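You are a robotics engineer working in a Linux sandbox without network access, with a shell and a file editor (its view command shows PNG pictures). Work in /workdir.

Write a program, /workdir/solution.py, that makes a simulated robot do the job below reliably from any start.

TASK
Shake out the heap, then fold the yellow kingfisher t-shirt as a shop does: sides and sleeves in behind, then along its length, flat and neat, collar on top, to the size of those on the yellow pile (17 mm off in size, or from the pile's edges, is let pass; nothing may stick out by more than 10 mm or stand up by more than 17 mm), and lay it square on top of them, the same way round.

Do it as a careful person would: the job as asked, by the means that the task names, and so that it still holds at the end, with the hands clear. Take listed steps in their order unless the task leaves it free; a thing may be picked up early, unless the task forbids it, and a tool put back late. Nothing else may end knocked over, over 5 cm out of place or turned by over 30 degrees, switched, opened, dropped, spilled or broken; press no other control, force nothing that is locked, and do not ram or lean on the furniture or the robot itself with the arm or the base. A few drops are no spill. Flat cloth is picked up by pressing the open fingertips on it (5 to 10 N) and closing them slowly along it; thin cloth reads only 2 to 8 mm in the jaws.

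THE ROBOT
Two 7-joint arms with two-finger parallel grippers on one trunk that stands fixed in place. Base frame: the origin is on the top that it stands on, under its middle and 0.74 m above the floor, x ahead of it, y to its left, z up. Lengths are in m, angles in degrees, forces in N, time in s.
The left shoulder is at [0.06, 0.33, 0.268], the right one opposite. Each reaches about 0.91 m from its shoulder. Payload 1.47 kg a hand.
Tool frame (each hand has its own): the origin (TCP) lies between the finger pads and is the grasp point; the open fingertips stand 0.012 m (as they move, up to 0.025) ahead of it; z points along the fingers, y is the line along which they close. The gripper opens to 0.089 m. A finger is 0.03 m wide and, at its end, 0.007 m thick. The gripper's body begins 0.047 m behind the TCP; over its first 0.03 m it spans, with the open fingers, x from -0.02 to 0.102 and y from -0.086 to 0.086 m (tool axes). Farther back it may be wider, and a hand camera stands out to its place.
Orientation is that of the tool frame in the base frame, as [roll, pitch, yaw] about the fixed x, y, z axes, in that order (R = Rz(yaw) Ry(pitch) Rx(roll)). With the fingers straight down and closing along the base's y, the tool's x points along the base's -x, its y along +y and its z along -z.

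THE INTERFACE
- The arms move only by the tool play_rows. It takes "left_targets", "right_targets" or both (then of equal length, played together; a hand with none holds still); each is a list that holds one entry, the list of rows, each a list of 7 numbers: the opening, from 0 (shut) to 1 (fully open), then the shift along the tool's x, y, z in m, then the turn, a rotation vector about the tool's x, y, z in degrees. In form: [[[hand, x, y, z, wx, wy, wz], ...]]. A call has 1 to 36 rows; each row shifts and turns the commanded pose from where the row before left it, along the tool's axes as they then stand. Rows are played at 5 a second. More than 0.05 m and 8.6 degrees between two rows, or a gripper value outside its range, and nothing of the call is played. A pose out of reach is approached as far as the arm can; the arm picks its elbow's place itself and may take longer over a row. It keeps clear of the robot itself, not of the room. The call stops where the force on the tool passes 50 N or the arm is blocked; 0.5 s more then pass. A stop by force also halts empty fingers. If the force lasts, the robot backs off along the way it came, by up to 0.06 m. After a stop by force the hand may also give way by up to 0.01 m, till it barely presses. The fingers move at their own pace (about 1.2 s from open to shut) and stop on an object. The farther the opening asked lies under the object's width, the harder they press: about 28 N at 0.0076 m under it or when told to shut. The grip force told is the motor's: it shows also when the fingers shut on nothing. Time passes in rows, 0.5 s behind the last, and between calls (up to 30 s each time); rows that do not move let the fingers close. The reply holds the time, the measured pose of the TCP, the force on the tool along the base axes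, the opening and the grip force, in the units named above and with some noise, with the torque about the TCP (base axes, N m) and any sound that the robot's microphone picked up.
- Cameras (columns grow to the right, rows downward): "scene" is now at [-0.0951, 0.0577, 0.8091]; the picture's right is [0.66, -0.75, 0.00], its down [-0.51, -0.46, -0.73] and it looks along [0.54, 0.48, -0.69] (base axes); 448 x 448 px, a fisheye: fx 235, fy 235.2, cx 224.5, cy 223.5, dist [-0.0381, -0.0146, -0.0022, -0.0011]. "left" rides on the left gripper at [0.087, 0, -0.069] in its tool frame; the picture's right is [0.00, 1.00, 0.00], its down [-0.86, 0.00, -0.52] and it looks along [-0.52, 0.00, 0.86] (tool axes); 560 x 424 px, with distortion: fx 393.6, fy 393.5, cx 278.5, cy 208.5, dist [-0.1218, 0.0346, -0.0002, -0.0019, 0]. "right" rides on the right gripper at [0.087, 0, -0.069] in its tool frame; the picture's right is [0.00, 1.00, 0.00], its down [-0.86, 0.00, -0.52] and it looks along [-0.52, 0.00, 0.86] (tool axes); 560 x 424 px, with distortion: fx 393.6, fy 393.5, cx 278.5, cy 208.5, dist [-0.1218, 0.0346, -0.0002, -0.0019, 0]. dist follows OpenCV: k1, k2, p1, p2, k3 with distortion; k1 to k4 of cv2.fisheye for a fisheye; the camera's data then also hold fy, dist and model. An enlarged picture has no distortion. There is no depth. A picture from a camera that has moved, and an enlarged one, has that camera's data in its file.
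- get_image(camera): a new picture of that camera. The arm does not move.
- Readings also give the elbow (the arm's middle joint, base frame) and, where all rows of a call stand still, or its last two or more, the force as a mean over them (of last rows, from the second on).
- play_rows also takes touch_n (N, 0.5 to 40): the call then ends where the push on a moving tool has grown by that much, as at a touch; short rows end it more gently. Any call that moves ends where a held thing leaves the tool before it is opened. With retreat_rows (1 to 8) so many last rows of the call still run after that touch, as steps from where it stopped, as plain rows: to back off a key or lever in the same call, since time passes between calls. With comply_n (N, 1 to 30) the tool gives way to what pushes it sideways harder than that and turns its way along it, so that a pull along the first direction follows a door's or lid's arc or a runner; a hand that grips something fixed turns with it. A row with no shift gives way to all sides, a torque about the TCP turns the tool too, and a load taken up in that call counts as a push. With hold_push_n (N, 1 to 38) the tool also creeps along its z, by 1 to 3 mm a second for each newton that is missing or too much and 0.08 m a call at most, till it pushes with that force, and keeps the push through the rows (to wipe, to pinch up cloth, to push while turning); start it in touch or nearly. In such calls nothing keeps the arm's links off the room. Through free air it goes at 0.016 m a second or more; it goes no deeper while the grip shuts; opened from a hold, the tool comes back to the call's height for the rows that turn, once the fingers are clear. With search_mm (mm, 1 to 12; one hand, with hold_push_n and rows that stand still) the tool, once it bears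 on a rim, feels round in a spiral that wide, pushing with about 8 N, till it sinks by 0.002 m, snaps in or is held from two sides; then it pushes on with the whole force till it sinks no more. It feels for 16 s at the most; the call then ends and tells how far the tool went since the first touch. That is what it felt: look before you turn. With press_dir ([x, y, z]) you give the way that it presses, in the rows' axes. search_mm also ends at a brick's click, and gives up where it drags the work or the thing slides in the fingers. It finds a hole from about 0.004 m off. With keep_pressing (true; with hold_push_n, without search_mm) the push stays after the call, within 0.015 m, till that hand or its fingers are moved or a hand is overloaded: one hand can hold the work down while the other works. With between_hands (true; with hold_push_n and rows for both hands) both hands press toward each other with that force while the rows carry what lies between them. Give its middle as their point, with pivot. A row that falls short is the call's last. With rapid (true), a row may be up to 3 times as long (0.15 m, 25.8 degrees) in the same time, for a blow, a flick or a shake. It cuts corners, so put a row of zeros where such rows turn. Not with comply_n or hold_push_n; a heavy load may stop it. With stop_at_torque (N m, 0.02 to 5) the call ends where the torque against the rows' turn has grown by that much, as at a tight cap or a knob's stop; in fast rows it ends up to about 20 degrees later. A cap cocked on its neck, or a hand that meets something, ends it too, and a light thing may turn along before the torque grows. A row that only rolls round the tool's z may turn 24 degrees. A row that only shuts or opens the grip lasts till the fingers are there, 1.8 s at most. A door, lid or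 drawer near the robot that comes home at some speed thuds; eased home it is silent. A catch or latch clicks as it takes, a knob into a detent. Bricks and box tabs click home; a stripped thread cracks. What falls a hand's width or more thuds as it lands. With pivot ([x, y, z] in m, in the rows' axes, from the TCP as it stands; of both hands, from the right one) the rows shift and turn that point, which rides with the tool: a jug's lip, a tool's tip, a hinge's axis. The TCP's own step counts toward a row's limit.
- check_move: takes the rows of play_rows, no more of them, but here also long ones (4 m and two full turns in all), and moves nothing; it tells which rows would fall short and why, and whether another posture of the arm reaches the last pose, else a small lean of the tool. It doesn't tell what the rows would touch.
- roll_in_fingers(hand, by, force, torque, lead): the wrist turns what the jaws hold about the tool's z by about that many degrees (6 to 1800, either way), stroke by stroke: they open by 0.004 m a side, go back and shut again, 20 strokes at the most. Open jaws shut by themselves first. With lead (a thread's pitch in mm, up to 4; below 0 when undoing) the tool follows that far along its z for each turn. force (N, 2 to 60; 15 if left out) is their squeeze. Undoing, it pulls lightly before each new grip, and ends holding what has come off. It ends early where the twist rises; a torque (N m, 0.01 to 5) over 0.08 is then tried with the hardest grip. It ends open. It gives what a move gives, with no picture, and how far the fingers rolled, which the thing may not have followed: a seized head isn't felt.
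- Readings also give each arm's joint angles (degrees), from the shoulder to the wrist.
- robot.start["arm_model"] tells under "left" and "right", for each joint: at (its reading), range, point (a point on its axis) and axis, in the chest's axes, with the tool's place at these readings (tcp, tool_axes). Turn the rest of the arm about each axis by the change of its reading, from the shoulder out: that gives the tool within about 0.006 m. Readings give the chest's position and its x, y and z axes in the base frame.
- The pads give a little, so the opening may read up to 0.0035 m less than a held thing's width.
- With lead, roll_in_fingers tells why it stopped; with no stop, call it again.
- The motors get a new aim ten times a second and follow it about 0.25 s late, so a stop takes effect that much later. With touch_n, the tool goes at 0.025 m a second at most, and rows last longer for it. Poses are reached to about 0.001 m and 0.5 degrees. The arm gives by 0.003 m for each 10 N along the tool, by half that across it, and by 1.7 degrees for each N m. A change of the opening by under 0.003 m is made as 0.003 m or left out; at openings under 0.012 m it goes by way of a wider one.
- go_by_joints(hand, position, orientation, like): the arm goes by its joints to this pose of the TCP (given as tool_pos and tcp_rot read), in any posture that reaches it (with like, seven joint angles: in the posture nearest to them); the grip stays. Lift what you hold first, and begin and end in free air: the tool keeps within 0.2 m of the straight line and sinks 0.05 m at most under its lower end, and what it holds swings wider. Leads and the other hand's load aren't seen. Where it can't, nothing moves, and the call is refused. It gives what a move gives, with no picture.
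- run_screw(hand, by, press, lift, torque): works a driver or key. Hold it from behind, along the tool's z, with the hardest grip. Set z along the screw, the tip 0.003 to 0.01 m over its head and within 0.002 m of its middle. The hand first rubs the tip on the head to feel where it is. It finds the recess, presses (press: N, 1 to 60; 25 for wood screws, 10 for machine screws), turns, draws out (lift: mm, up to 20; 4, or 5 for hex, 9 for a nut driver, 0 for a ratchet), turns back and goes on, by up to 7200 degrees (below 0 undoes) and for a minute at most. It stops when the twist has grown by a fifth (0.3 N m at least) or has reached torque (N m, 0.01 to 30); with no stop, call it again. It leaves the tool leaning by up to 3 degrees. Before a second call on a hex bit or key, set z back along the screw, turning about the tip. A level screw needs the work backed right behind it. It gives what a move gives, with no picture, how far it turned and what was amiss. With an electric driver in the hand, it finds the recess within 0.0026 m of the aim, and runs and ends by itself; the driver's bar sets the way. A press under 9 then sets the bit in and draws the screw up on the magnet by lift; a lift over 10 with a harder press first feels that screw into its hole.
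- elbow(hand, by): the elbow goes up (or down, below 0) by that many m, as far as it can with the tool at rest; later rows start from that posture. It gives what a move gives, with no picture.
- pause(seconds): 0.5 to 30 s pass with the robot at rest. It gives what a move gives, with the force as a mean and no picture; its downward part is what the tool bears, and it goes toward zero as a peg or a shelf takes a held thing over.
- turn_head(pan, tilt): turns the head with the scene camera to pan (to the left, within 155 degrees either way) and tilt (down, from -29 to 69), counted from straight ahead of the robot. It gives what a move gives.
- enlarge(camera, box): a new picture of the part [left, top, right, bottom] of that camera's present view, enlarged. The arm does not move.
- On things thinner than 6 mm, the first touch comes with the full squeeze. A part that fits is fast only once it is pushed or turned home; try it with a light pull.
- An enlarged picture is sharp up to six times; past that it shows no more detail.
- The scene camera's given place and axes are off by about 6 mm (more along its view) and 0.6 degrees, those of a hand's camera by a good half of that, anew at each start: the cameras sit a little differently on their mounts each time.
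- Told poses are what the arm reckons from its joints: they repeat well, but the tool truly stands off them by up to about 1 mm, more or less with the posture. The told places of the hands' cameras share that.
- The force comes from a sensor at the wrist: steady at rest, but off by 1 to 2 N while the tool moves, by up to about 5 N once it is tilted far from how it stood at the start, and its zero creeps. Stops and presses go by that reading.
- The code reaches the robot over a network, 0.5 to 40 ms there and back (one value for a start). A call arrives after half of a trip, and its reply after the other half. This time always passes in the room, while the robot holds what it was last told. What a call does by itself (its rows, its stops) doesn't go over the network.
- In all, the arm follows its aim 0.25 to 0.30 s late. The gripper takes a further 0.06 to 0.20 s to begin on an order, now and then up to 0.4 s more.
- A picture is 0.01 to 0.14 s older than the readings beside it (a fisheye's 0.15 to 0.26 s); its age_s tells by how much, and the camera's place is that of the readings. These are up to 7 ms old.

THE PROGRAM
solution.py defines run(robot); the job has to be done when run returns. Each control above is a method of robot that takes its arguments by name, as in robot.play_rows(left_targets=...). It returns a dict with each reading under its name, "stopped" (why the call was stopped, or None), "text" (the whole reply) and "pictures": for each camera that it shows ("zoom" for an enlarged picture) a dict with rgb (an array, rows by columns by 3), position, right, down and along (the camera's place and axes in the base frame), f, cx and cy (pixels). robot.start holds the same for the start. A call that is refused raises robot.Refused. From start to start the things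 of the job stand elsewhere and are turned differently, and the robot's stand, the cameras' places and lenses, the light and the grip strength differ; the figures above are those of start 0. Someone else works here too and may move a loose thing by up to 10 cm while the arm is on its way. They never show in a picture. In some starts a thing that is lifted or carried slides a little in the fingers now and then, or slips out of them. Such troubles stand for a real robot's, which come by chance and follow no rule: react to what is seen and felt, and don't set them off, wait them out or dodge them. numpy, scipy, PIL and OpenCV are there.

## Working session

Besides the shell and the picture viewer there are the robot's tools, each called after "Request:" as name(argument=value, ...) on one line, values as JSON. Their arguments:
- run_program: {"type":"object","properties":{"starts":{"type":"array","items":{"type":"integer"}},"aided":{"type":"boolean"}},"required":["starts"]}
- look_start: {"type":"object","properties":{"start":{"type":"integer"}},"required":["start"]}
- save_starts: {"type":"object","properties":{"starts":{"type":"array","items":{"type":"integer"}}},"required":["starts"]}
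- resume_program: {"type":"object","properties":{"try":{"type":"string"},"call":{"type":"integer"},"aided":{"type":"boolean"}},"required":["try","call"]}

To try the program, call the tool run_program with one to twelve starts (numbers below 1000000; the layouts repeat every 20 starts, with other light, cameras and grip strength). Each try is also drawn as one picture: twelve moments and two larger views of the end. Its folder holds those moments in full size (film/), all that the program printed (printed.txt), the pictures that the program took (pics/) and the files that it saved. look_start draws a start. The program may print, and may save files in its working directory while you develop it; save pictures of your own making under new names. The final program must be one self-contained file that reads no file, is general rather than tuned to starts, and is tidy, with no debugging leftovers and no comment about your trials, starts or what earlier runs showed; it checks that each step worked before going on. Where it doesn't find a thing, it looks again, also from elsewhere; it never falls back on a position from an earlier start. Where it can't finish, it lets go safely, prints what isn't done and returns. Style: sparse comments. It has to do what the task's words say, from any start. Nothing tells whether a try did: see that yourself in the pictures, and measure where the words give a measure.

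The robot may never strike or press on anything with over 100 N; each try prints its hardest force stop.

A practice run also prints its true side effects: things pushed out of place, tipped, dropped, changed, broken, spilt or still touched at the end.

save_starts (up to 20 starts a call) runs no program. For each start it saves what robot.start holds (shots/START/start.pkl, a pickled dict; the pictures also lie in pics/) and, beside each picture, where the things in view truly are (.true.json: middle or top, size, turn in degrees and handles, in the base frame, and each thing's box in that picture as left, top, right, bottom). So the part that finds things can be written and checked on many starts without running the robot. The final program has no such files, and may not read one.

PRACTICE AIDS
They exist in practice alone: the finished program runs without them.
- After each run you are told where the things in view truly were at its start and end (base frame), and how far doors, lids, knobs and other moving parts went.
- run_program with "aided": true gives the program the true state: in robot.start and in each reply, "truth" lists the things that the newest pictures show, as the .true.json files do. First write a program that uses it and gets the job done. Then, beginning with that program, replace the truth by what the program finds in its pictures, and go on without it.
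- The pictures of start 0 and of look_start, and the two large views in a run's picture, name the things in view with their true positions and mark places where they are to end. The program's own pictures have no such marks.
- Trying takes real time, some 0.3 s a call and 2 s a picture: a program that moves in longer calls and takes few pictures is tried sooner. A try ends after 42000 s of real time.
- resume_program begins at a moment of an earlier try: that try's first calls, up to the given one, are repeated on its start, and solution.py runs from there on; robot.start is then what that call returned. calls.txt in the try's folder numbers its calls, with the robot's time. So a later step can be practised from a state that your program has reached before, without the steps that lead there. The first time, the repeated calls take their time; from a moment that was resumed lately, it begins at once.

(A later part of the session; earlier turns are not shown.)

```bash
cd /workdir && ls && wc -l dev/*.py
```

```text
__pycache__
dev
pics
runs
shots
solution.py
start0
tmp
    71 dev/arm.py
   301 dev/base.py
   134 dev/cloth.py
    28 dev/dbg.py
    17 dev/e1.py
    10 dev/e10.py
    15 dev/e11.py
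    11 dev/e12.py
    12 dev/e13.py
     7 dev/e14.py
    37 dev/e15.py
    27 dev/e16.py
    81 dev/e17.py
    90 dev/e18.py
    20 dev/e19.py
    47 dev/e2.py
    23 dev/e3.py
    14 dev/e4.py
    66 dev/e5.py
    38 dev/e6.py
    23 dev/e7.py
    27 dev/e8.py
    20 dev/e9.py
    11 dev/edit.py
    13 dev/ends.py
    25 dev/fake.py
    15 dev/final.py
   521 dev/job.py
    22 dev/kin.py
    47 dev/main.py
    37 dev/mock.py
    15 dev/mont.py
    12 dev/ops.py
   290 dev/see.py
    27 dev/stage.py
    35 dev/strip.py
    22 dev/tools.py
     7 dev/zooms.py
  2218 total
```

```bash
cd /workdir && cat dev/job.py
```

```text
def tip_pose(xy, z, yaw, lean=(0, 0), gap=0.0):
    """The pose that has the fingertips at this place."""
    return np.r_[np.r_[xy, z] - TIP * frame(yaw, *lean)[:, 2], yaw, lean, gap / FULL]


def view_pose(xy, yaw):
    """The pose that has the hand's camera straight above this place."""
    lean = -20 * unit(yaw)
    return np.r_[np.r_[xy, 0.47] - frame(yaw, *lean) @ EYE, yaw, lean, 1.0]


def abreast(stations, twist):
    """Poses for hands side by side. A station: x, y, z, heading from right to left, half the span, lean ahead."""
    stations = np.array(stations, float)
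    steps = [np.linspace(a, b, 2 + int(abs(b[3] - a[3]) // 25))[1:] for a, b in zip(stations, stations[1:])]
    return {h: np.array([P((x, y) + SIDE[h] * half * unit(across), z, across + 90 + SIDE[h] * twist,
                           lean * unit(across - 90), 0) for x, y, z, across, half, lean in [stations[0], *(s for part in steps for s in part)]])
            for h in HANDS}


def shoulder_pose(h, tip, axis, hang, slopes):
    """A hand at a shoulder of the folded shirt, which lies along the axis (hang 0) or hangs (hang 1).

    slopes: the angles between the fingers and the cloth while it lies and while it hangs.
    """
    s = SIDE[h]
    slope = np.interp(hang**0.85, (0, 1), slopes)
    r = rz(axis) @ about([0, 1, 0], 85 * hang) @ frame(90 * s - s * SKEW, *unit(-s * SKEW) * (90 - slope))
    lean = lean_of(r)
    return tip_pose(tip[:2], tip[2], nearest(yaw_of(r, lean), 180 + axis - s * (90 + SKEW * (1 - hang))), lean)


def drawn_off(pose, away):
    """Poses in which the fingers open and wipe the cloth's edge flat as they leave along this heading."""
    steps = ((0.005, 0.001, 0.12), (0.01, 0.002, 0.24), (0.015, 0.003, 0.34), (0.022, 0.004, 0.34),
             (0.03, 0.009, 0.34), (0.035, 0.04, 0.34), (0.035, 0.08, 0.34))
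    upright = -max(pose[4], 0)
    return [pose + np.r_[unit(away) * d, z, 0, upright * np.interp(z, (0.009, 0.08), (0, 1)), 0, grip] for d, z, grip in steps]


class Pile(collections.namedtuple("Pile", "frame length width top")):
    def clearance(self, points):
        """How far the points lie to the right of the pile's board."""
        return -self.frame.of(points)[..., 1] - self.width / 2 - BOARD_RIM

    def has_moved(self, cam):
        rim = np.array([self.frame.at(u * self.length, v * self.width) for u, v in ((-0.4, -0.5), (0.5, -0.5), (0.5, 0.5), (-0.4, 0.5))])
        share = bare_share(cam, filled(rim, -0.006) & ~filled(rim, -0.022), self.top); log("wood", cam.name, round(share, 3))
        return share > 0.22


class Folder(Bot):
    pile = cam = outline = trail = lower_half = None
    shakes = doubted = 0
    stacked = False

    def look_down(self, xy, yaws=(90, 270, 180)):
        h = "left" if xy[1] > -0.05 else "right"
        poses = [view_pose(xy, yaw) for yaw in yaws]
        pose = max(poses, key=lambda p: min(self.plan({h: [p, p]}, (0,))[1], 0.03))
        self.park([OTHER[h]])
        self.stage({h: [pose, pose]}, (0,))
        return self.look(h)

    def tune_cameras(self):
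        self.take(self.robot.turn_head(pan=0, tilt=62))
        self.park()
        self.head = self.look("scene")
        cams = [self.zoom([(x, y + d, 0) for x in (0.1, 0.55) for d in (-0.2, 0.2)]) for y in (0.15, -0.15)]
        for xy, yaw in (((0.38, -0.2), 90), ((0.42, -0.14), 270), ((0.33, 0.1), 270), ((0.36, 0.08), 90)):
            cams.append(self.look_down(xy, [yaw]))
        self.fix = calibrate(cams)

    def find_pile(self):
        def piles(cam, z):
            return [hull(o) for o in blobs(cloth_mask(cam, z), 0.01) if on_board(cam, o, z)]

        places = ([self.pile.frame.origin] if self.pile else []) + LOOKOUTS
        for xy in places:
            top = self.look_down(xy)
            found = piles(top, 0.05)
            if found and np.linalg.norm(found[0].mean(0) - xy) > 0.03:
                top = self.look_down(found[0].mean(0))
                found = piles(top, 0.05)
            if found:
                z = height_of(top, self.look_down(found[0].mean(0) - (0, 0.12)), found[0], 0.05)
                self.pile = Pile(*folded_shirt(top, hull(top.on_plane(top.project(raised(found[0], 0.05)), z)[:, :2]), z), z)
                log("pile", self.pile.frame.origin.round(4), round(self.pile.frame.angle, 1), np.round(self.pile[1:], 4))
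                return
        raise Upset("the yellow pile was not found")

    def loose_cloth(self, cam, z):
        """The camera's plan of yellow cloth other than the pile."""
        f, length, width, top = self.pile
        box = [(*f.at(u * length, v * width), h) for u in (-0.58, 0.58) for v in (-0.58, 0.58) for h in (0, top + 0.05 * self.stacked)]
        return cloth_mask(cam, z) & ~filled(hull(cam.on_plane(cam.project(box), z)[:, :2]))

    def survey(self, z=0.005):
        """Finds the shirt's outline, taking its rim to lie at height z."""
        self.park()
        self.cam = self.look("scene")
        if self.pile.has_moved(self.cam):
            self.find_pile()
            self.park()
        found = blobs(self.loose_cloth(self.cam, z))
        if found:
            self.cam = self.zoom(raised(found[0], z))
            found = blobs(self.loose_cloth(self.cam, z))
        for xy in LOOKOUTS[::-1]:
            if not found:
                self.cam = self.look_down(xy)
                found = blobs(self.loose_cloth(self.cam, z))
        if not found:
            raise Upset("the shirt was not found")
        self.outline = found[0]
        show(self, "survey")
        return self.outline

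    def has_moved(self):
        """Whether cloth shows outside the outline, unless a second survey has borne that outline out."""
        cam = self.zoom(raised(np.vstack([self.outline - 0.06, self.outline + 0.06]), 0))
        near = filled(self.outline, 0.12) & ~filled(self.outline, 0.015)
        if np.linalg.norm(self.outline.mean(0) - self.doubted) < 0.005 or not blobs(self.loose_cloth(cam, 0.005) & near, 0.0005):
            return False
        self.doubted = self.outline.mean(0)
        return True

    def pinch(self, spots, then, thick=False, flips=(0, 180)):
        """Takes the cloth by its edge: the inner finger holds it down while the outer one comes along the table.

        spots: hand -> the inner finger's place, the heading into the cloth and the opening. The postures are
        chosen to suit the poses in `then`; gives the half turns of the wrists that these need.
        """
        tilts, give = ((8, 12), (-0.002, 0.003)) if thick else ((3, 3), (-0.004, 0.012))
        # Cloth wedges under the tips as they meet, and near its base an arm hardly gives.
        rise = {h: 0.003 if thick else 0.0012 * (np.linalg.norm(spots[h][0] - SHOULDER[h]) < 0.31) for h in spots}
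        middle = np.mean([spot[0] for spot in spots.values()], 0)

        def pose(h, shut=0.0, up=0.0, deeper=0.0):
            at, inward, jaw = spots[h]
            n, gap, tilt = unit(inward), (jaw + deeper) * (1 - shut), np.interp(shut, (0, 0.75), tilts)
            z = up - 0.0014 + (gap / 2 + 0.007) * math.radians(tilt) + np.interp(shut, (0.4, 0.8), (0, rise[h]))
            return tip_pose(at + n * (deeper - gap / 2), z, yaw[h], n * tilt, gap)

        def start(h):
            out = pose(h)[:2] - middle
            x, y = middle + out * max(1, 0.12 / np.linalg.norm(out))
            return P((x, y) if x > 0.22 else (0.22, np.clip(y, -0.12, 0.12)), 0.15, yaw[h], (0, 0), 0.4)

        yaw = {h: nearest(spots[h][1] + 90, then[h][0][3], 180) for h in spots}
        turns = self.stage({h: [start(h), pose(h, up=0.05), pose(h), *then[h]] for h in spots}, flips)
        yaw = {h: yaw[h] + turns[h] for h in spots}
        self.go({h: [pose(h, up=0.06), pose(h, up=0.035)] for h in spots})
        if self.has_moved():
            raise Hitch("the shirt was moved")
        rest = {h: self.force(h)[2] for h in spots}
        todo = list(spots)
        for deeper in (0, 0.005, 0.011):
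            self.go({h: [pose(h, 0, up, deeper) for up in (0.03, 0.016, 0.008, 0)] for h in todo}); show(self, "pressed")
            if not thick and any(self.force(h)[2] - rest[h] > 21 for h in todo):
                raise Upset("something hard lies under the fingers")
            ease = {h: np.clip((self.force(h)[2] - rest[h] - 7) / 2500, *give) for h in todo}
            for h in todo: dbg_look(self, h)
            try:
                self.play({h: [pose(h, t, ease[h], deeper) for t in np.r_[np.arange(7) / 8, 1, 1]] for h in todo})
            except Stopped:
                left = {h: 1 - self.opening(h) / (spots[h][2] + deeper) for h in todo}
                self.play({h: [pose(h, t, ease[h] + 0.002, deeper) for t in (left[h], (left[h] + 1) / 2, 1, 1)] for h in todo})
            for _ in range(2):
                dragging = [h for h in todo if self.last[h + "_grasp_force"] < (10 if self.opening(h) > 0.0035 else 3)]
                if dragging:
                    show(self, "still closing")
                    self.play({h: [self.aim[h] + 0.0012 * UP] * 3 for h in dragging})
            show(self, "shut", True)
            todo = [h for h in todo if self.opening(h) < 0.001]
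            if not todo:
                self.trail = {h: [] for h in spots}
                return turns
            log("MISS", todo)
            self.go({h: self.pose(h) + 0.03 * UP for h in todo})
        raise Hitch("the fingers did not catch the cloth")

    def holds(self, h):
        return self.grip[h] < 0.05 and self.opening(h) > 0.0004

    def carry(self, goals, turns, step=0.04, **opts):
        paths = self.route({h: np.array(g) + YAW * turns[h] for h, g in goals.items()}, step)
        try:
            self.play(paths, **opts)
        finally:
            reached = np.argmin(sum(np.linalg.norm(np.array(p)[:, :3] - self.pos(h), axis=1) for h, p in paths.items()))
            self.trail = {h: self.trail[h] + p[:reached + 1] for h, p in paths.items()}
        if not all(self.holds(h) for h in goals):
            raise Hitch("the cloth slipped out of the fingers")

    def release(self, away):
        self.trail = None
        try:
            self.go({h: drawn_off(self.aim[h], a) for h, a in away.items()})
        except Stopped:
            self.drop()

    def let_go(self):
        """Takes what the hands still hold back the way it came, and leaves it on the table."""
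        with contextlib.suppress(Upset, self.robot.Refused):
            if self.trail and self.trail["left"] and any(self.holds(h) for h in HANDS):
                self.go({h: poses[::-1] for h, poses in self.trail.items()})
        with contextlib.suppress(Upset, self.robot.Refused):
            self.drop()

    def rise(self):
        """Takes the low hands up and away from the trunk."""
        low = {h: self.pose(h) for h in HANDS if self.pos(h)[2] < 0.15}
        if low:
            self.go({h: [P(z=max(p[2], 0.1)), P((max(p[0], 0.26 + 0.3 * abs(p[1])), p[1]), 0.18, lean=(0, 0))] for h, p in low.items()})

    def drop(self):
        self.trail = None
        self.go({h: P(grip=0.36) for h in HANDS}, wait=2)
        self.rise()

    def shake_out(self, hem, kept):
        """Lifts the shirt by two ends, shakes it and lays it print up; gives where the end to take again lies."""
        above = self.look_down(self.outline.mean(0))
        self.park()
        outline = (blobs(filled(self.outline, 0.005) & cloth_mask(above, 0.008)) or [self.outline])[0]
        ends = far_ends(outline, self.pile.clearance, hem, kept)
        thick = self.shakes > 0 and filled(outline).sum() * CELL**2 < 0.055
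        spots = {h: (p + 0.02 * unit(a), a, 0.033) for h, (p, a) in zip(HANDS, ends)}
        left, right = (spots[h][0] for h in HANDS)
        half, y = max(np.linalg.norm(left - right) / 2, 0.1), -0.025

        def at(x, z, lean=0):
            return x, y, z, 90, half, lean

        lift = [(*(left + right) / 2, 0.12, nearest(heading(left - right), 75), half, 0), at(0.42, 0.5)]
        turns = self.pinch(spots, abreast(lift + [(x, y, z, 90, 0.235, lean) for x, z, lean in (OUTWARD[0], *INWARD[1:])], 0), thick)
        self.carry(abreast(lift, 0), turns, 0.048)
        slack = self.force("right")[1] - self.force("left")[1]
        while half < 0.26 and self.force("right")[1] - self.force("left")[1] < slack + 1.8:
            half += 0.015
            self.carry(abreast([at(0.42, 0.5)], 0), turns)
        show(self, "stretched %.3f" % half)
        half -= 0.012
        self.carry(abreast([at(0.42, z) for z in (0.5, 0.38, 0.5, 0.5, 0.38, 0.5, 0.5)], 0), turns, 0.13, rapid=True)
        sheet = np.array([(0.42, y + v, z) for v in (-0.1, 0.1) for z in (0.3, 0.44)])
        share = print_share(self.zoom(sheet + (0, 0, 0.03)), sheet, tail=True); log("cuff print share", share)
        lay = OUTWARD if share > 0.002 else [(min(x + 0.07 * (self.shakes > 0), 0.58), z, lean) for x, z, lean in INWARD]
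        self.carry(abreast([at(*station) for station in lay], 0), turns); show(self, "cuffs laid")
        newer = "right" if kept is None else max(HANDS, key=lambda h: np.linalg.norm(spots[h][0] - kept))
        kept = self.pos(newer)[:2]
        self.drop()
        self.shakes += 1
        return kept if self.shakes > 1 else None

    def lay_by_hem(self, f, hem_half, across):
        """Hangs the shirt by its hem and lays it face down. If the other side faces the trunk, it is laid
        sideways instead, so that the hands can change corners; then the answer is False."""
        uv = f.of(self.outline)
        uv = uv[(uv[:, 0] < 0.06) & (np.abs(uv[:, 1]) < hem_half + 0.03)]
        across = nearest(f.angle + 90, across, 180)
        spots = {}
        for h in HANDS:
            s = SIDE[h] * round(unit(across) @ f.V)
            v = edge_at(uv, s, 0.025) - s * 0.012
            spots[h] = (f.at(edge_at(uv[:, ::-1], -1, v - s * 0.006) + 0.019, v), f.angle, JAW + 0.002)
        left, right = (spots[h][0] for h in HANDS)
        span = np.linalg.norm(left - right) / 2
        half = min(span + 0.008, HEM_HALF - 0.01)
        lift = [(*(left + right) / 2, 0.08, across, span, 0), (0.45, MIDDLE_Y, 0.5, 90, half, 10)]
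        # The left cuff needs room for a finger between itself and the board.
        shy = np.clip(0.05 - self.pile.clearance((0.435, MIDDLE_Y + 0.254)), 0, 0.06); log("shy", shy)
        bed = Frame((0.135, MIDDLE_Y - 0.3 * shy), -math.degrees(0.7 * shy / 0.333))
        down = [(*bed.at(u, 0), z, bed.angle + 90, half, lean) for u, z, lean in ((0.425, 0.45, 20), (0.215, 0.24, 0), (0, 0.03, -35))]
        aside = [(0.358, y, z, 0, half, lean) for y, z, lean in ASIDE]
        turns = self.pinch(spots, abreast(lift + down + lift[1:] + (aside if abs(across - 90) < 60 else []), 90))
        self.carry(abreast(lift, 90), turns)
        self.carry(abreast([(0.45, MIDDLE_Y, z, 90, half, 10) for z in (0.58, 0.58, 0.5, 0.58, 0.5, 0.5, 0.5)], 90), turns, 0.13, rapid=True)
        sheet = np.array([(0.46, MIDDLE_Y + y, z) for y in (-0.11, 0.11) for z in (0.08, 0.42)])
        share = print_share(self.zoom(sheet), sheet); log("print share", share)
< truncated lines 283-293 >
...est."""
        try:
            f, width, _ = body_of(self.outline, 0.22)
        except Upset:
            return False
        u, v = f.of(self.outline).T
        rim = np.minimum(np.abs(u), np.abs(np.abs(v) - width / 2))[u < 0.21]
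        neck = min(u[s * v > 0.02].max(initial=0) for s in (1, -1))
        log("flat?", f.origin.round(4), round(f.angle, 1), round(width, 4), round(neck, 4), rim.max().round(4))
        shaped = (rim.max() < 0.028 and abs(width / (2 * HEM_HALF) - 1.02) < 0.05 and 1.35 < neck / (2 * HEM_HALF) < 1.47
                  and np.abs(v[u > neck - 0.008]).max() < 0.12)
        placed = (abs(f.angle) < 13 and f.origin[0] < 0.14 and abs(f.origin[1] - MIDDLE_Y) < 0.03
                  and self.pile.clearance(self.outline).min() > 0.026)
        return shaped and placed and print_share(self.cam, raised(self.outline, 0)) < 0.002

    def spread(self):
        """Shakes the shirt out and lays it flat."""
        tries, across, kept = 4, 75, None
        for _ in range(ROUNDS):
            self.survey()
            if self.shakes and self.lies_flat():
                return
            hem = self.shakes and find_hem(self.outline)
            if hem and tries and hem[0].origin[0] > 0.16:
                with contextlib.suppress(Unreachable):
                    tries, across, kept = tries - 1, 75 if self.lay_by_hem(*hem, across) else 180, None
                    continue
            tries, across, kept = 4, 75, self.shake_out(hem, kept)
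        raise Upset("the shirt could not be spread out")

    def press_sleeves(self):
        f, _, length = body_of(self.outline, 0.22)
        cloth = filled(self.outline)
        spots = ((0.089, 0.16), (0.124, 0.165), (0.159, 0.17), (0.114, 0.205), (0.144, 0.205))
        places = {h: [f.at(length - u, s * v) for u, v in spots] for h, s in SIDE.items()}
        places = {h: [p for p in ps if cloth[cells(p)] and self.pile.clearance(p) > 0.03] for h, ps in places.items()}
        self.pat({h: ps for h, ps in places.items() if ps}, {h: f.angle + 25 * s for h, s in SIDE.items()}, 0.002, 0.035)

    def pat(self, places, angle, z, clear, lean=(0, 0), staged=False):
        """Presses the cloth down to height z at these places, the fingers side by side across the angle."""
        if not staged:
            self.stage({h: [tip_pose(ps[0], z + 0.12, angle[h] + 180, lean)] + [tip_pose(p, z, angle[h] + 180, lean) for p in ps]
                        for h, ps in places.items()})
        with contextlib.suppress(Stopped):
            self.go({h: [tip_pose(p, t, nearest(angle[h], self.pose(h)[3], 180), lean, 0.014)
                         for p in ps for t in (clear, clear - 0.001, z + 0.011, z, z, clear)] for h, ps in places.items()}, 0.045)
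        self.go({h: P(z=z + 0.15) for h in places}); show(self, "patted")

    def fold_side(self, s):
        """Folds the right (-1) and then the left (1) side over, with its sleeve."""
        f, width, length = body_of(self.survey(), 0.22)
        uv = f.of(self.outline)
        # The folds spread when they are pressed flat, most where the sleeves lie.
        wanted = self.pile.width - NARROWER
        if s < 0:
            hem_v, top_v = -wanted / 2
        elif abs(width - HEM_HALF - wanted[0] / 2) > 0.025:
            raise Upset("the right side did not stay folded")
        else:
            hem_v, top_v = wanted + (edge_at(uv, -1, 0.03, 0.02), edge_at(uv, -1, 0.37, 0.03))
        line = Frame(f.at(0.03, hem_v), heading(f.at(0.37, top_v) - f.at(0.03, hem_v)))
        log("side", s, f.origin.round(4), round(f.angle, 1), round(width, 4), round(length, 4), "line", line.at(0, 0).round(4), line.at(0.34, 0).round(4))
        v = edge_at(uv, s, 0.025) - s * 0.019
        hem = f.at(edge_at(uv[:, ::-1], -1, v) + 0.02, v)
        corner, inward, jaw = self.outline[np.argmax(uv @ (0.25, s))], f.angle - s * 60, JAW
        cuff = corner + 0.017 * unit(inward) + 0.013 * unit(inward - s * 90)
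        if s * f.of(corner)[1] < edge_at(uv, s, 0.2) * s + 0.058:
            # The sleeve is curled under: it goes over as it lies, held by its rolled edge.
            corner, inward, jaw = f.at(length - 0.115, edge_at(uv, s, length - 0.115)), f.angle - s * 97, JAW + 0.006; log("CURLED")
            cuff = corner + 0.021 * unit(inward)
        log("clearance", self.pile.clearance(corner))
        if self.pile.clearance(corner) < 0.023:
            raise Upset("the sleeve lies too near the pile")
        near, far = HANDS[::s]
        droop = np.clip(length - 0.118 - f.of(corner)[0], 0, 0.025); log("droop", droop)
        past_base = np.interp(np.linalg.norm(hem - SHOULDER[near]), (0.165, 0.195), (30, 0)); log("past base", past_base)
        spots = {near: (cuff, inward, jaw), far: (hem, f.angle - s * (90 + past_base), JAW)}
        log("   cuff", f.of(corner).round(4), "hem", f.of(hem).round(4))

        def arc(h, lean):
            at, inward, _ = spots[h]
            slack, ahead, end = (CUFF_SLACK - droop / 2, droop, 0.012 if s < 0 else 0.02) if h == near else (HEM_SLACK, 0, 0.012)
            r = s * line.of(at)[1] - slack
            skew = nearest(inward - line.angle + s * 90, 0)
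            return [tip_pose(at + line.U * ahead * t - s * line.V * r * (1 - math.cos(math.pi * t)),
                             0.72 * r * math.sin(math.pi * t) + end * min(1, 2 * t) + 0.002,
                             nearest(inward + 90, 180, 180) - 2 * skew * t, s * line.V * lean * t) for t in np.arange(1, 13) / 12]

        options = [{near: arc(near, a), far: arc(far, b)} for a, b in ((25, 12), (25, 0), (12, 0), (0, 0))]
        paths = max(options, key=lambda paths: min(self.plan(paths)[1], 0.015))
        self.carry(paths, self.pinch(spots, paths), 0.048); show(self, "folded")
        self.release({h: 2 * line.angle - spots[h][1] + 180 for h in HANDS})
        self.go({near: P(lean=(0, 0)), far: P((0.25, -0.2 * s), 0.2, lean=(0, 0))})
        self.pat({near: [line.at(length - u, -s * v) for u, v in SLEEVE_PATS]}, {near: line.angle}, 0.005 + 0.001 * s, 0.045, staged=True)

    def fold_up(self):
        """Draws the shirt out by its shoulders, folds them back onto the hem and creases the fold."""
        f, width, length = body_of(self.survey(0.003), 0.4)
        uv = f.of(self.outline)
        log("strip", f.origin.round(4), round(f.angle, 1), round(width, 4), round(length, 4), [(u, round(edge_at(uv, 1, u), 4), round(edge_at(uv, -1, u), 4)) for u in (0.02, 0.1, 0.2, 0.3, 0.35, 0.4)])
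        if abs(width - self.pile.width + 0.003) > 0.015 or np.ptp(uv[:, 1]) > self.pile.width + 0.024 or length < 0.41:
            raise Upset("the sides are not folded to the pile's width")
        beyond, out = 0.031, 0.25 - f.origin[0]
        held = {h: edge_at(uv, s, length - 0.06) - s * 0.02 for h, s in SIDE.items()}
        lines = {h: min(edge_at(uv[:, ::-1], 1, v) - 0.025, length - 0.034) for h, v in held.items()}; log("lines", {h: round(length - u, 4) for h, u in lines.items()})

        def poses(g, h, stations):
            return [tip_pose(g.at(u, held[h]), z, f.angle + 180 + 90 * SIDE[h], lean * g.U) for u, z, lean in stations]

        def over(g, h, line):
            end = length - beyond - line
            return poses(g, h, ((line - 0.03, 0.075, 0), (line - 0.1, 0.09, 5), (line - 0.25, 0.095, 10),
                                (end + 0.035, 0.1, 15), (end + 0.012, 0.06, 18), (end + 0.003, 0.035, 20), (end, 0.02, 20)))

        draw = {h: poses(f, h, ((u + 0.01, 0.02, -3), (u + out, 0.04, 0))) for h, u in lines.items()}
        g = Frame(f.at(out, 0), f.angle)
        back = {h: over(g, h, lines[h]) for h in HANDS}
        turns = self.pinch({h: (f.at(lines[h], v), f.angle + 180, 0.04) for h, v in held.items()},
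                           {h: draw[h] + back[h] + drawn_off(back[h][-1], f.angle + 180)[3:4] for h in HANDS})
        self.carry(draw, turns); show(self, "drawn")
        found = blobs(self.loose_cloth(self.zoom([(*g.at(u, v), 0) for u in (-0.06, 0.3) for v in (-0.14, 0.14)]), 0.005))
        if not found or abs(g.of(found[0])[:, 0].min()) > 0.04:
            raise Upset("the shirt did not follow when it was drawn out")
        # The shirt swings toward the hand with the deeper bite; that hand has to stop short by as much.
        g = body_of(found[0], 0.2)[0]
        line, ahead = np.mean(list(lines.values())), g.U @ (self.pos("left") - self.pos("right"))[:2] / 2
        log("hem now", g.origin, g.angle, ahead)
        self.carry({h: over(g, h, line + s * ahead) for h, s in SIDE.items()}, turns); show(self, "collar folded")
        for h in HANDS: dbg_look(self, h)
        self.release(dict.fromkeys(HANDS, g.angle + 180))
        self.rise()
        hem = g.origin
        g, _, length = body_of(self.survey(0.012), 0.17); log("before crease", g.origin, g.angle, length)
        self.lower_half = length - g.of(hem)[0]
        self.pat({"right": [g.at(length - 0.012, v) for v in (0.016, -0.016, 0.048, -0.048, 0.078, -0.078)]},
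                 {"right": g.angle}, 0.006, 0.045)

    def stack(self):
        """Takes all layers beside the collar and lays the shirt on the pile."""
        self.find_pile()
        self.survey(0.01)
        self.look_down(self.outline.mean(0)); self.park()  #DBG
        f, length, width = folded_shirt(self.cam, hull(self.outline), 0.01)
        log("package", f.origin.round(4), round(f.angle, 1), round(width, 4), round(length, 4))
        if max(abs(length - self.pile.length - 0.004), abs(width - self.pile.width)) > 0.02 or abs(f.angle) > 45:
            raise Upset("the shirt is not folded like those on the pile")
        hang = np.clip(self.lower_half - 0.035, length - 0.058, length - 0.042); log("hem behind tips", length - self.lower_half, "line", length - hang)
        half = self.pile.width / 2 - 0.023
        spots = {h: (f.at(length / 2 - hang, s * half), f.angle - SKEW * s, 0.046) for h, s in SIDE.items()}
        pile, top = self.pile.frame, self.pile.top + 0.007

        def lay(h, g, z, slopes):
            poses = [shoulder_pose(h, (*g.at(length / 2, SIDE[h] * half), top + hang + 0.035), g.angle, 1, slopes)]
            for t in np.arange(13) / 12:
                back, up = np.abs(unit(90 - 90 * t)) ** 1.2
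                tip = (*g.at(length / 2 - hang * back, SIDE[h] * half), z + 0.007 + (hang - 0.012) * up)
                poses.append(shoulder_pose(h, tip, g.angle, 1 - t, slopes))
            return poses

        lift = {h: lay(h, f, 0, (80, 0))[-2::-2] for h in HANDS}
        down = {"left": lay("left", pile, top, (110, 0)), "right": lay("right", pile, top, (78, np.interp(pile.angle, (-9, 7), (-12, -28))))}
        away = {h: pile.angle + 180 - SKEW * s for h, s in SIDE.items()}
        # The hands work so close together that both cameras have to face outward.
        turns = self.pinch(spots, {h: lift[h] + down[h][1::3] + drawn_off(down[h][-1], away[h])[4:] for h in HANDS}, True, (180,))
        for h in HANDS: dbg_look(self, h)
        self.carry(lift, turns, 0.04); show(self, "lifted")
        sheet = [(*f.at(length / 2, v), z) for v in (-0.12, 0.12) for z in (0.05, 0.32)]
        cam = self.zoom(sheet + [(*f.at(-length / 2, v), 0) for v in (-0.13, 0.13)])
        if blobs(self.loose_cloth(cam, 0) & ~filled(hull(cam.on_plane(cam.project(sheet))[:, :2]), 0.01), 0.003):
            raise Upset("the fingers did not catch all layers")
        self.carry({h: down[h][:1] * 3 for h in HANDS}, turns, 0.03)
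        if self.pile.has_moved(self.zoom([(*pile.at(u, v), z) for u in (-0.15, 0.15) for v in (-0.13, 0.13) for z in (0, 0.15)])):
            raise Hitch("the pile was moved")
        self.carry(down, turns, 0.03); show(self, "laid", True)
        for h in HANDS: dbg_look(self, h)
        self.stacked = True
        self.release(away); show(self, "released", True)

    def smooth(self):
        """Pats the shirt flat on the pile, as deep as a first press shows that it gives."""
        pile, z = self.pile.frame, self.pile.top + 0.026
        self.go({"left": P(pile.at(0.03, 0.1), 0.25, lean=(0, 0)), "right": P((0.4, 0.05), 0.25, lean=(0, 0))})
        end_views(self)  #DBG
        self.park(["right"])
        poses = [tip_pose(pile.at(0.03, 0), z + up, pile.angle + 180, gap=0.014) for up in (0.12, 0.04)]
        turn = self.stage({"left": poses})["left"]
        self.go({"left": poses[1] + YAW * turn})
        rest = self.force("left")[2]
        while self.force("left")[2] < rest + 4 and z > self.pile.top + 0.006:
            z -= 0.002
            self.go({"left": tip_pose(pile.at(0.03, 0), z, pile.angle + 180 + turn, gap=0.014)}); show(self, "felt %.3f" % z)
        self.go({"left": poses[1] + YAW * turn})
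        rows = ((0.092, (0, 0.035, -0.035, 0.07, -0.07), 0), (0.055, (0.07, 0.025, -0.025, -0.07), 0), (0.018, (-0.07, -0.025, 0.025, 0.07), 0),
                (-0.02, (0.07, 0.025, -0.025, -0.07), -5), (-0.057, (-0.07, -0.035, 0.035, 0.07), -12), (-0.088, (0.07, 0.042, -0.042, -0.07), -15))
        for u, vs, lean in rows:
            self.pat({"left": [pile.at(u, v) for v in vs]}, {"left": pile.angle}, z + 0.002 - lean * 0.0002, z + 0.04, (lean, 0), lean == 0)

    def faults(self):
        """What keeps the shirt from lying square on the pile, as seen from above."""
        f, length, width, top = self.pile
        cam = self.look_down(f.origin)
        self.park()
        found = [o for o in blobs(cloth_mask(cam, top + 0.02), 0.01) if np.linalg.norm(o.mean(0) - f.origin) < 0.1]
        if not found or blobs(self.loose_cloth(self.look("scene"), 0.005)):
            return ["the shirt does not lie on the pile"]
        uv = f.of(found[0])
        over = np.r_[uv.max(0), -uv.min(0)] - np.array([length, width] * 2) / 2; log("over", over.round(4), print_share(cam, raised(found[0], top + 0.02)))
        return ["the shirt is not square with the pile's edges"] * int(np.abs(over).max() > 0.017)

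    def fold_and_stack(self):
        """After a hitch that left the shirt as it was, that step is done again; after other upsets, all of them."""
        steps = [self.spread, self.press_sleeves, lambda: self.fold_side(-1), lambda: self.fold_side(1), self.fold_up, self.stack]
        step = upsets = 0
        step = self.first  #DBG
        while not self.stacked:
            if step > self.final: return  #DBG
            dump(self, "before %s clock %.1f" % (NAMES[step], self.last["clock"]))  #DBG
            try:
                steps[step]()
                step, self.shunned = step + 1, []
            except (Upset, self.robot.Refused) as why:
                log("UPSET in", NAMES[step], why); show(self, "upset", True); dbg_look(self, "scene")
                upsets += 1
                if upsets > RETRIES:
                    raise
                before = self.outline
                self.let_go()
                if not (isinstance(why, Hitch) and step and same_shape(before, self.survey())):
                    step = 0
```

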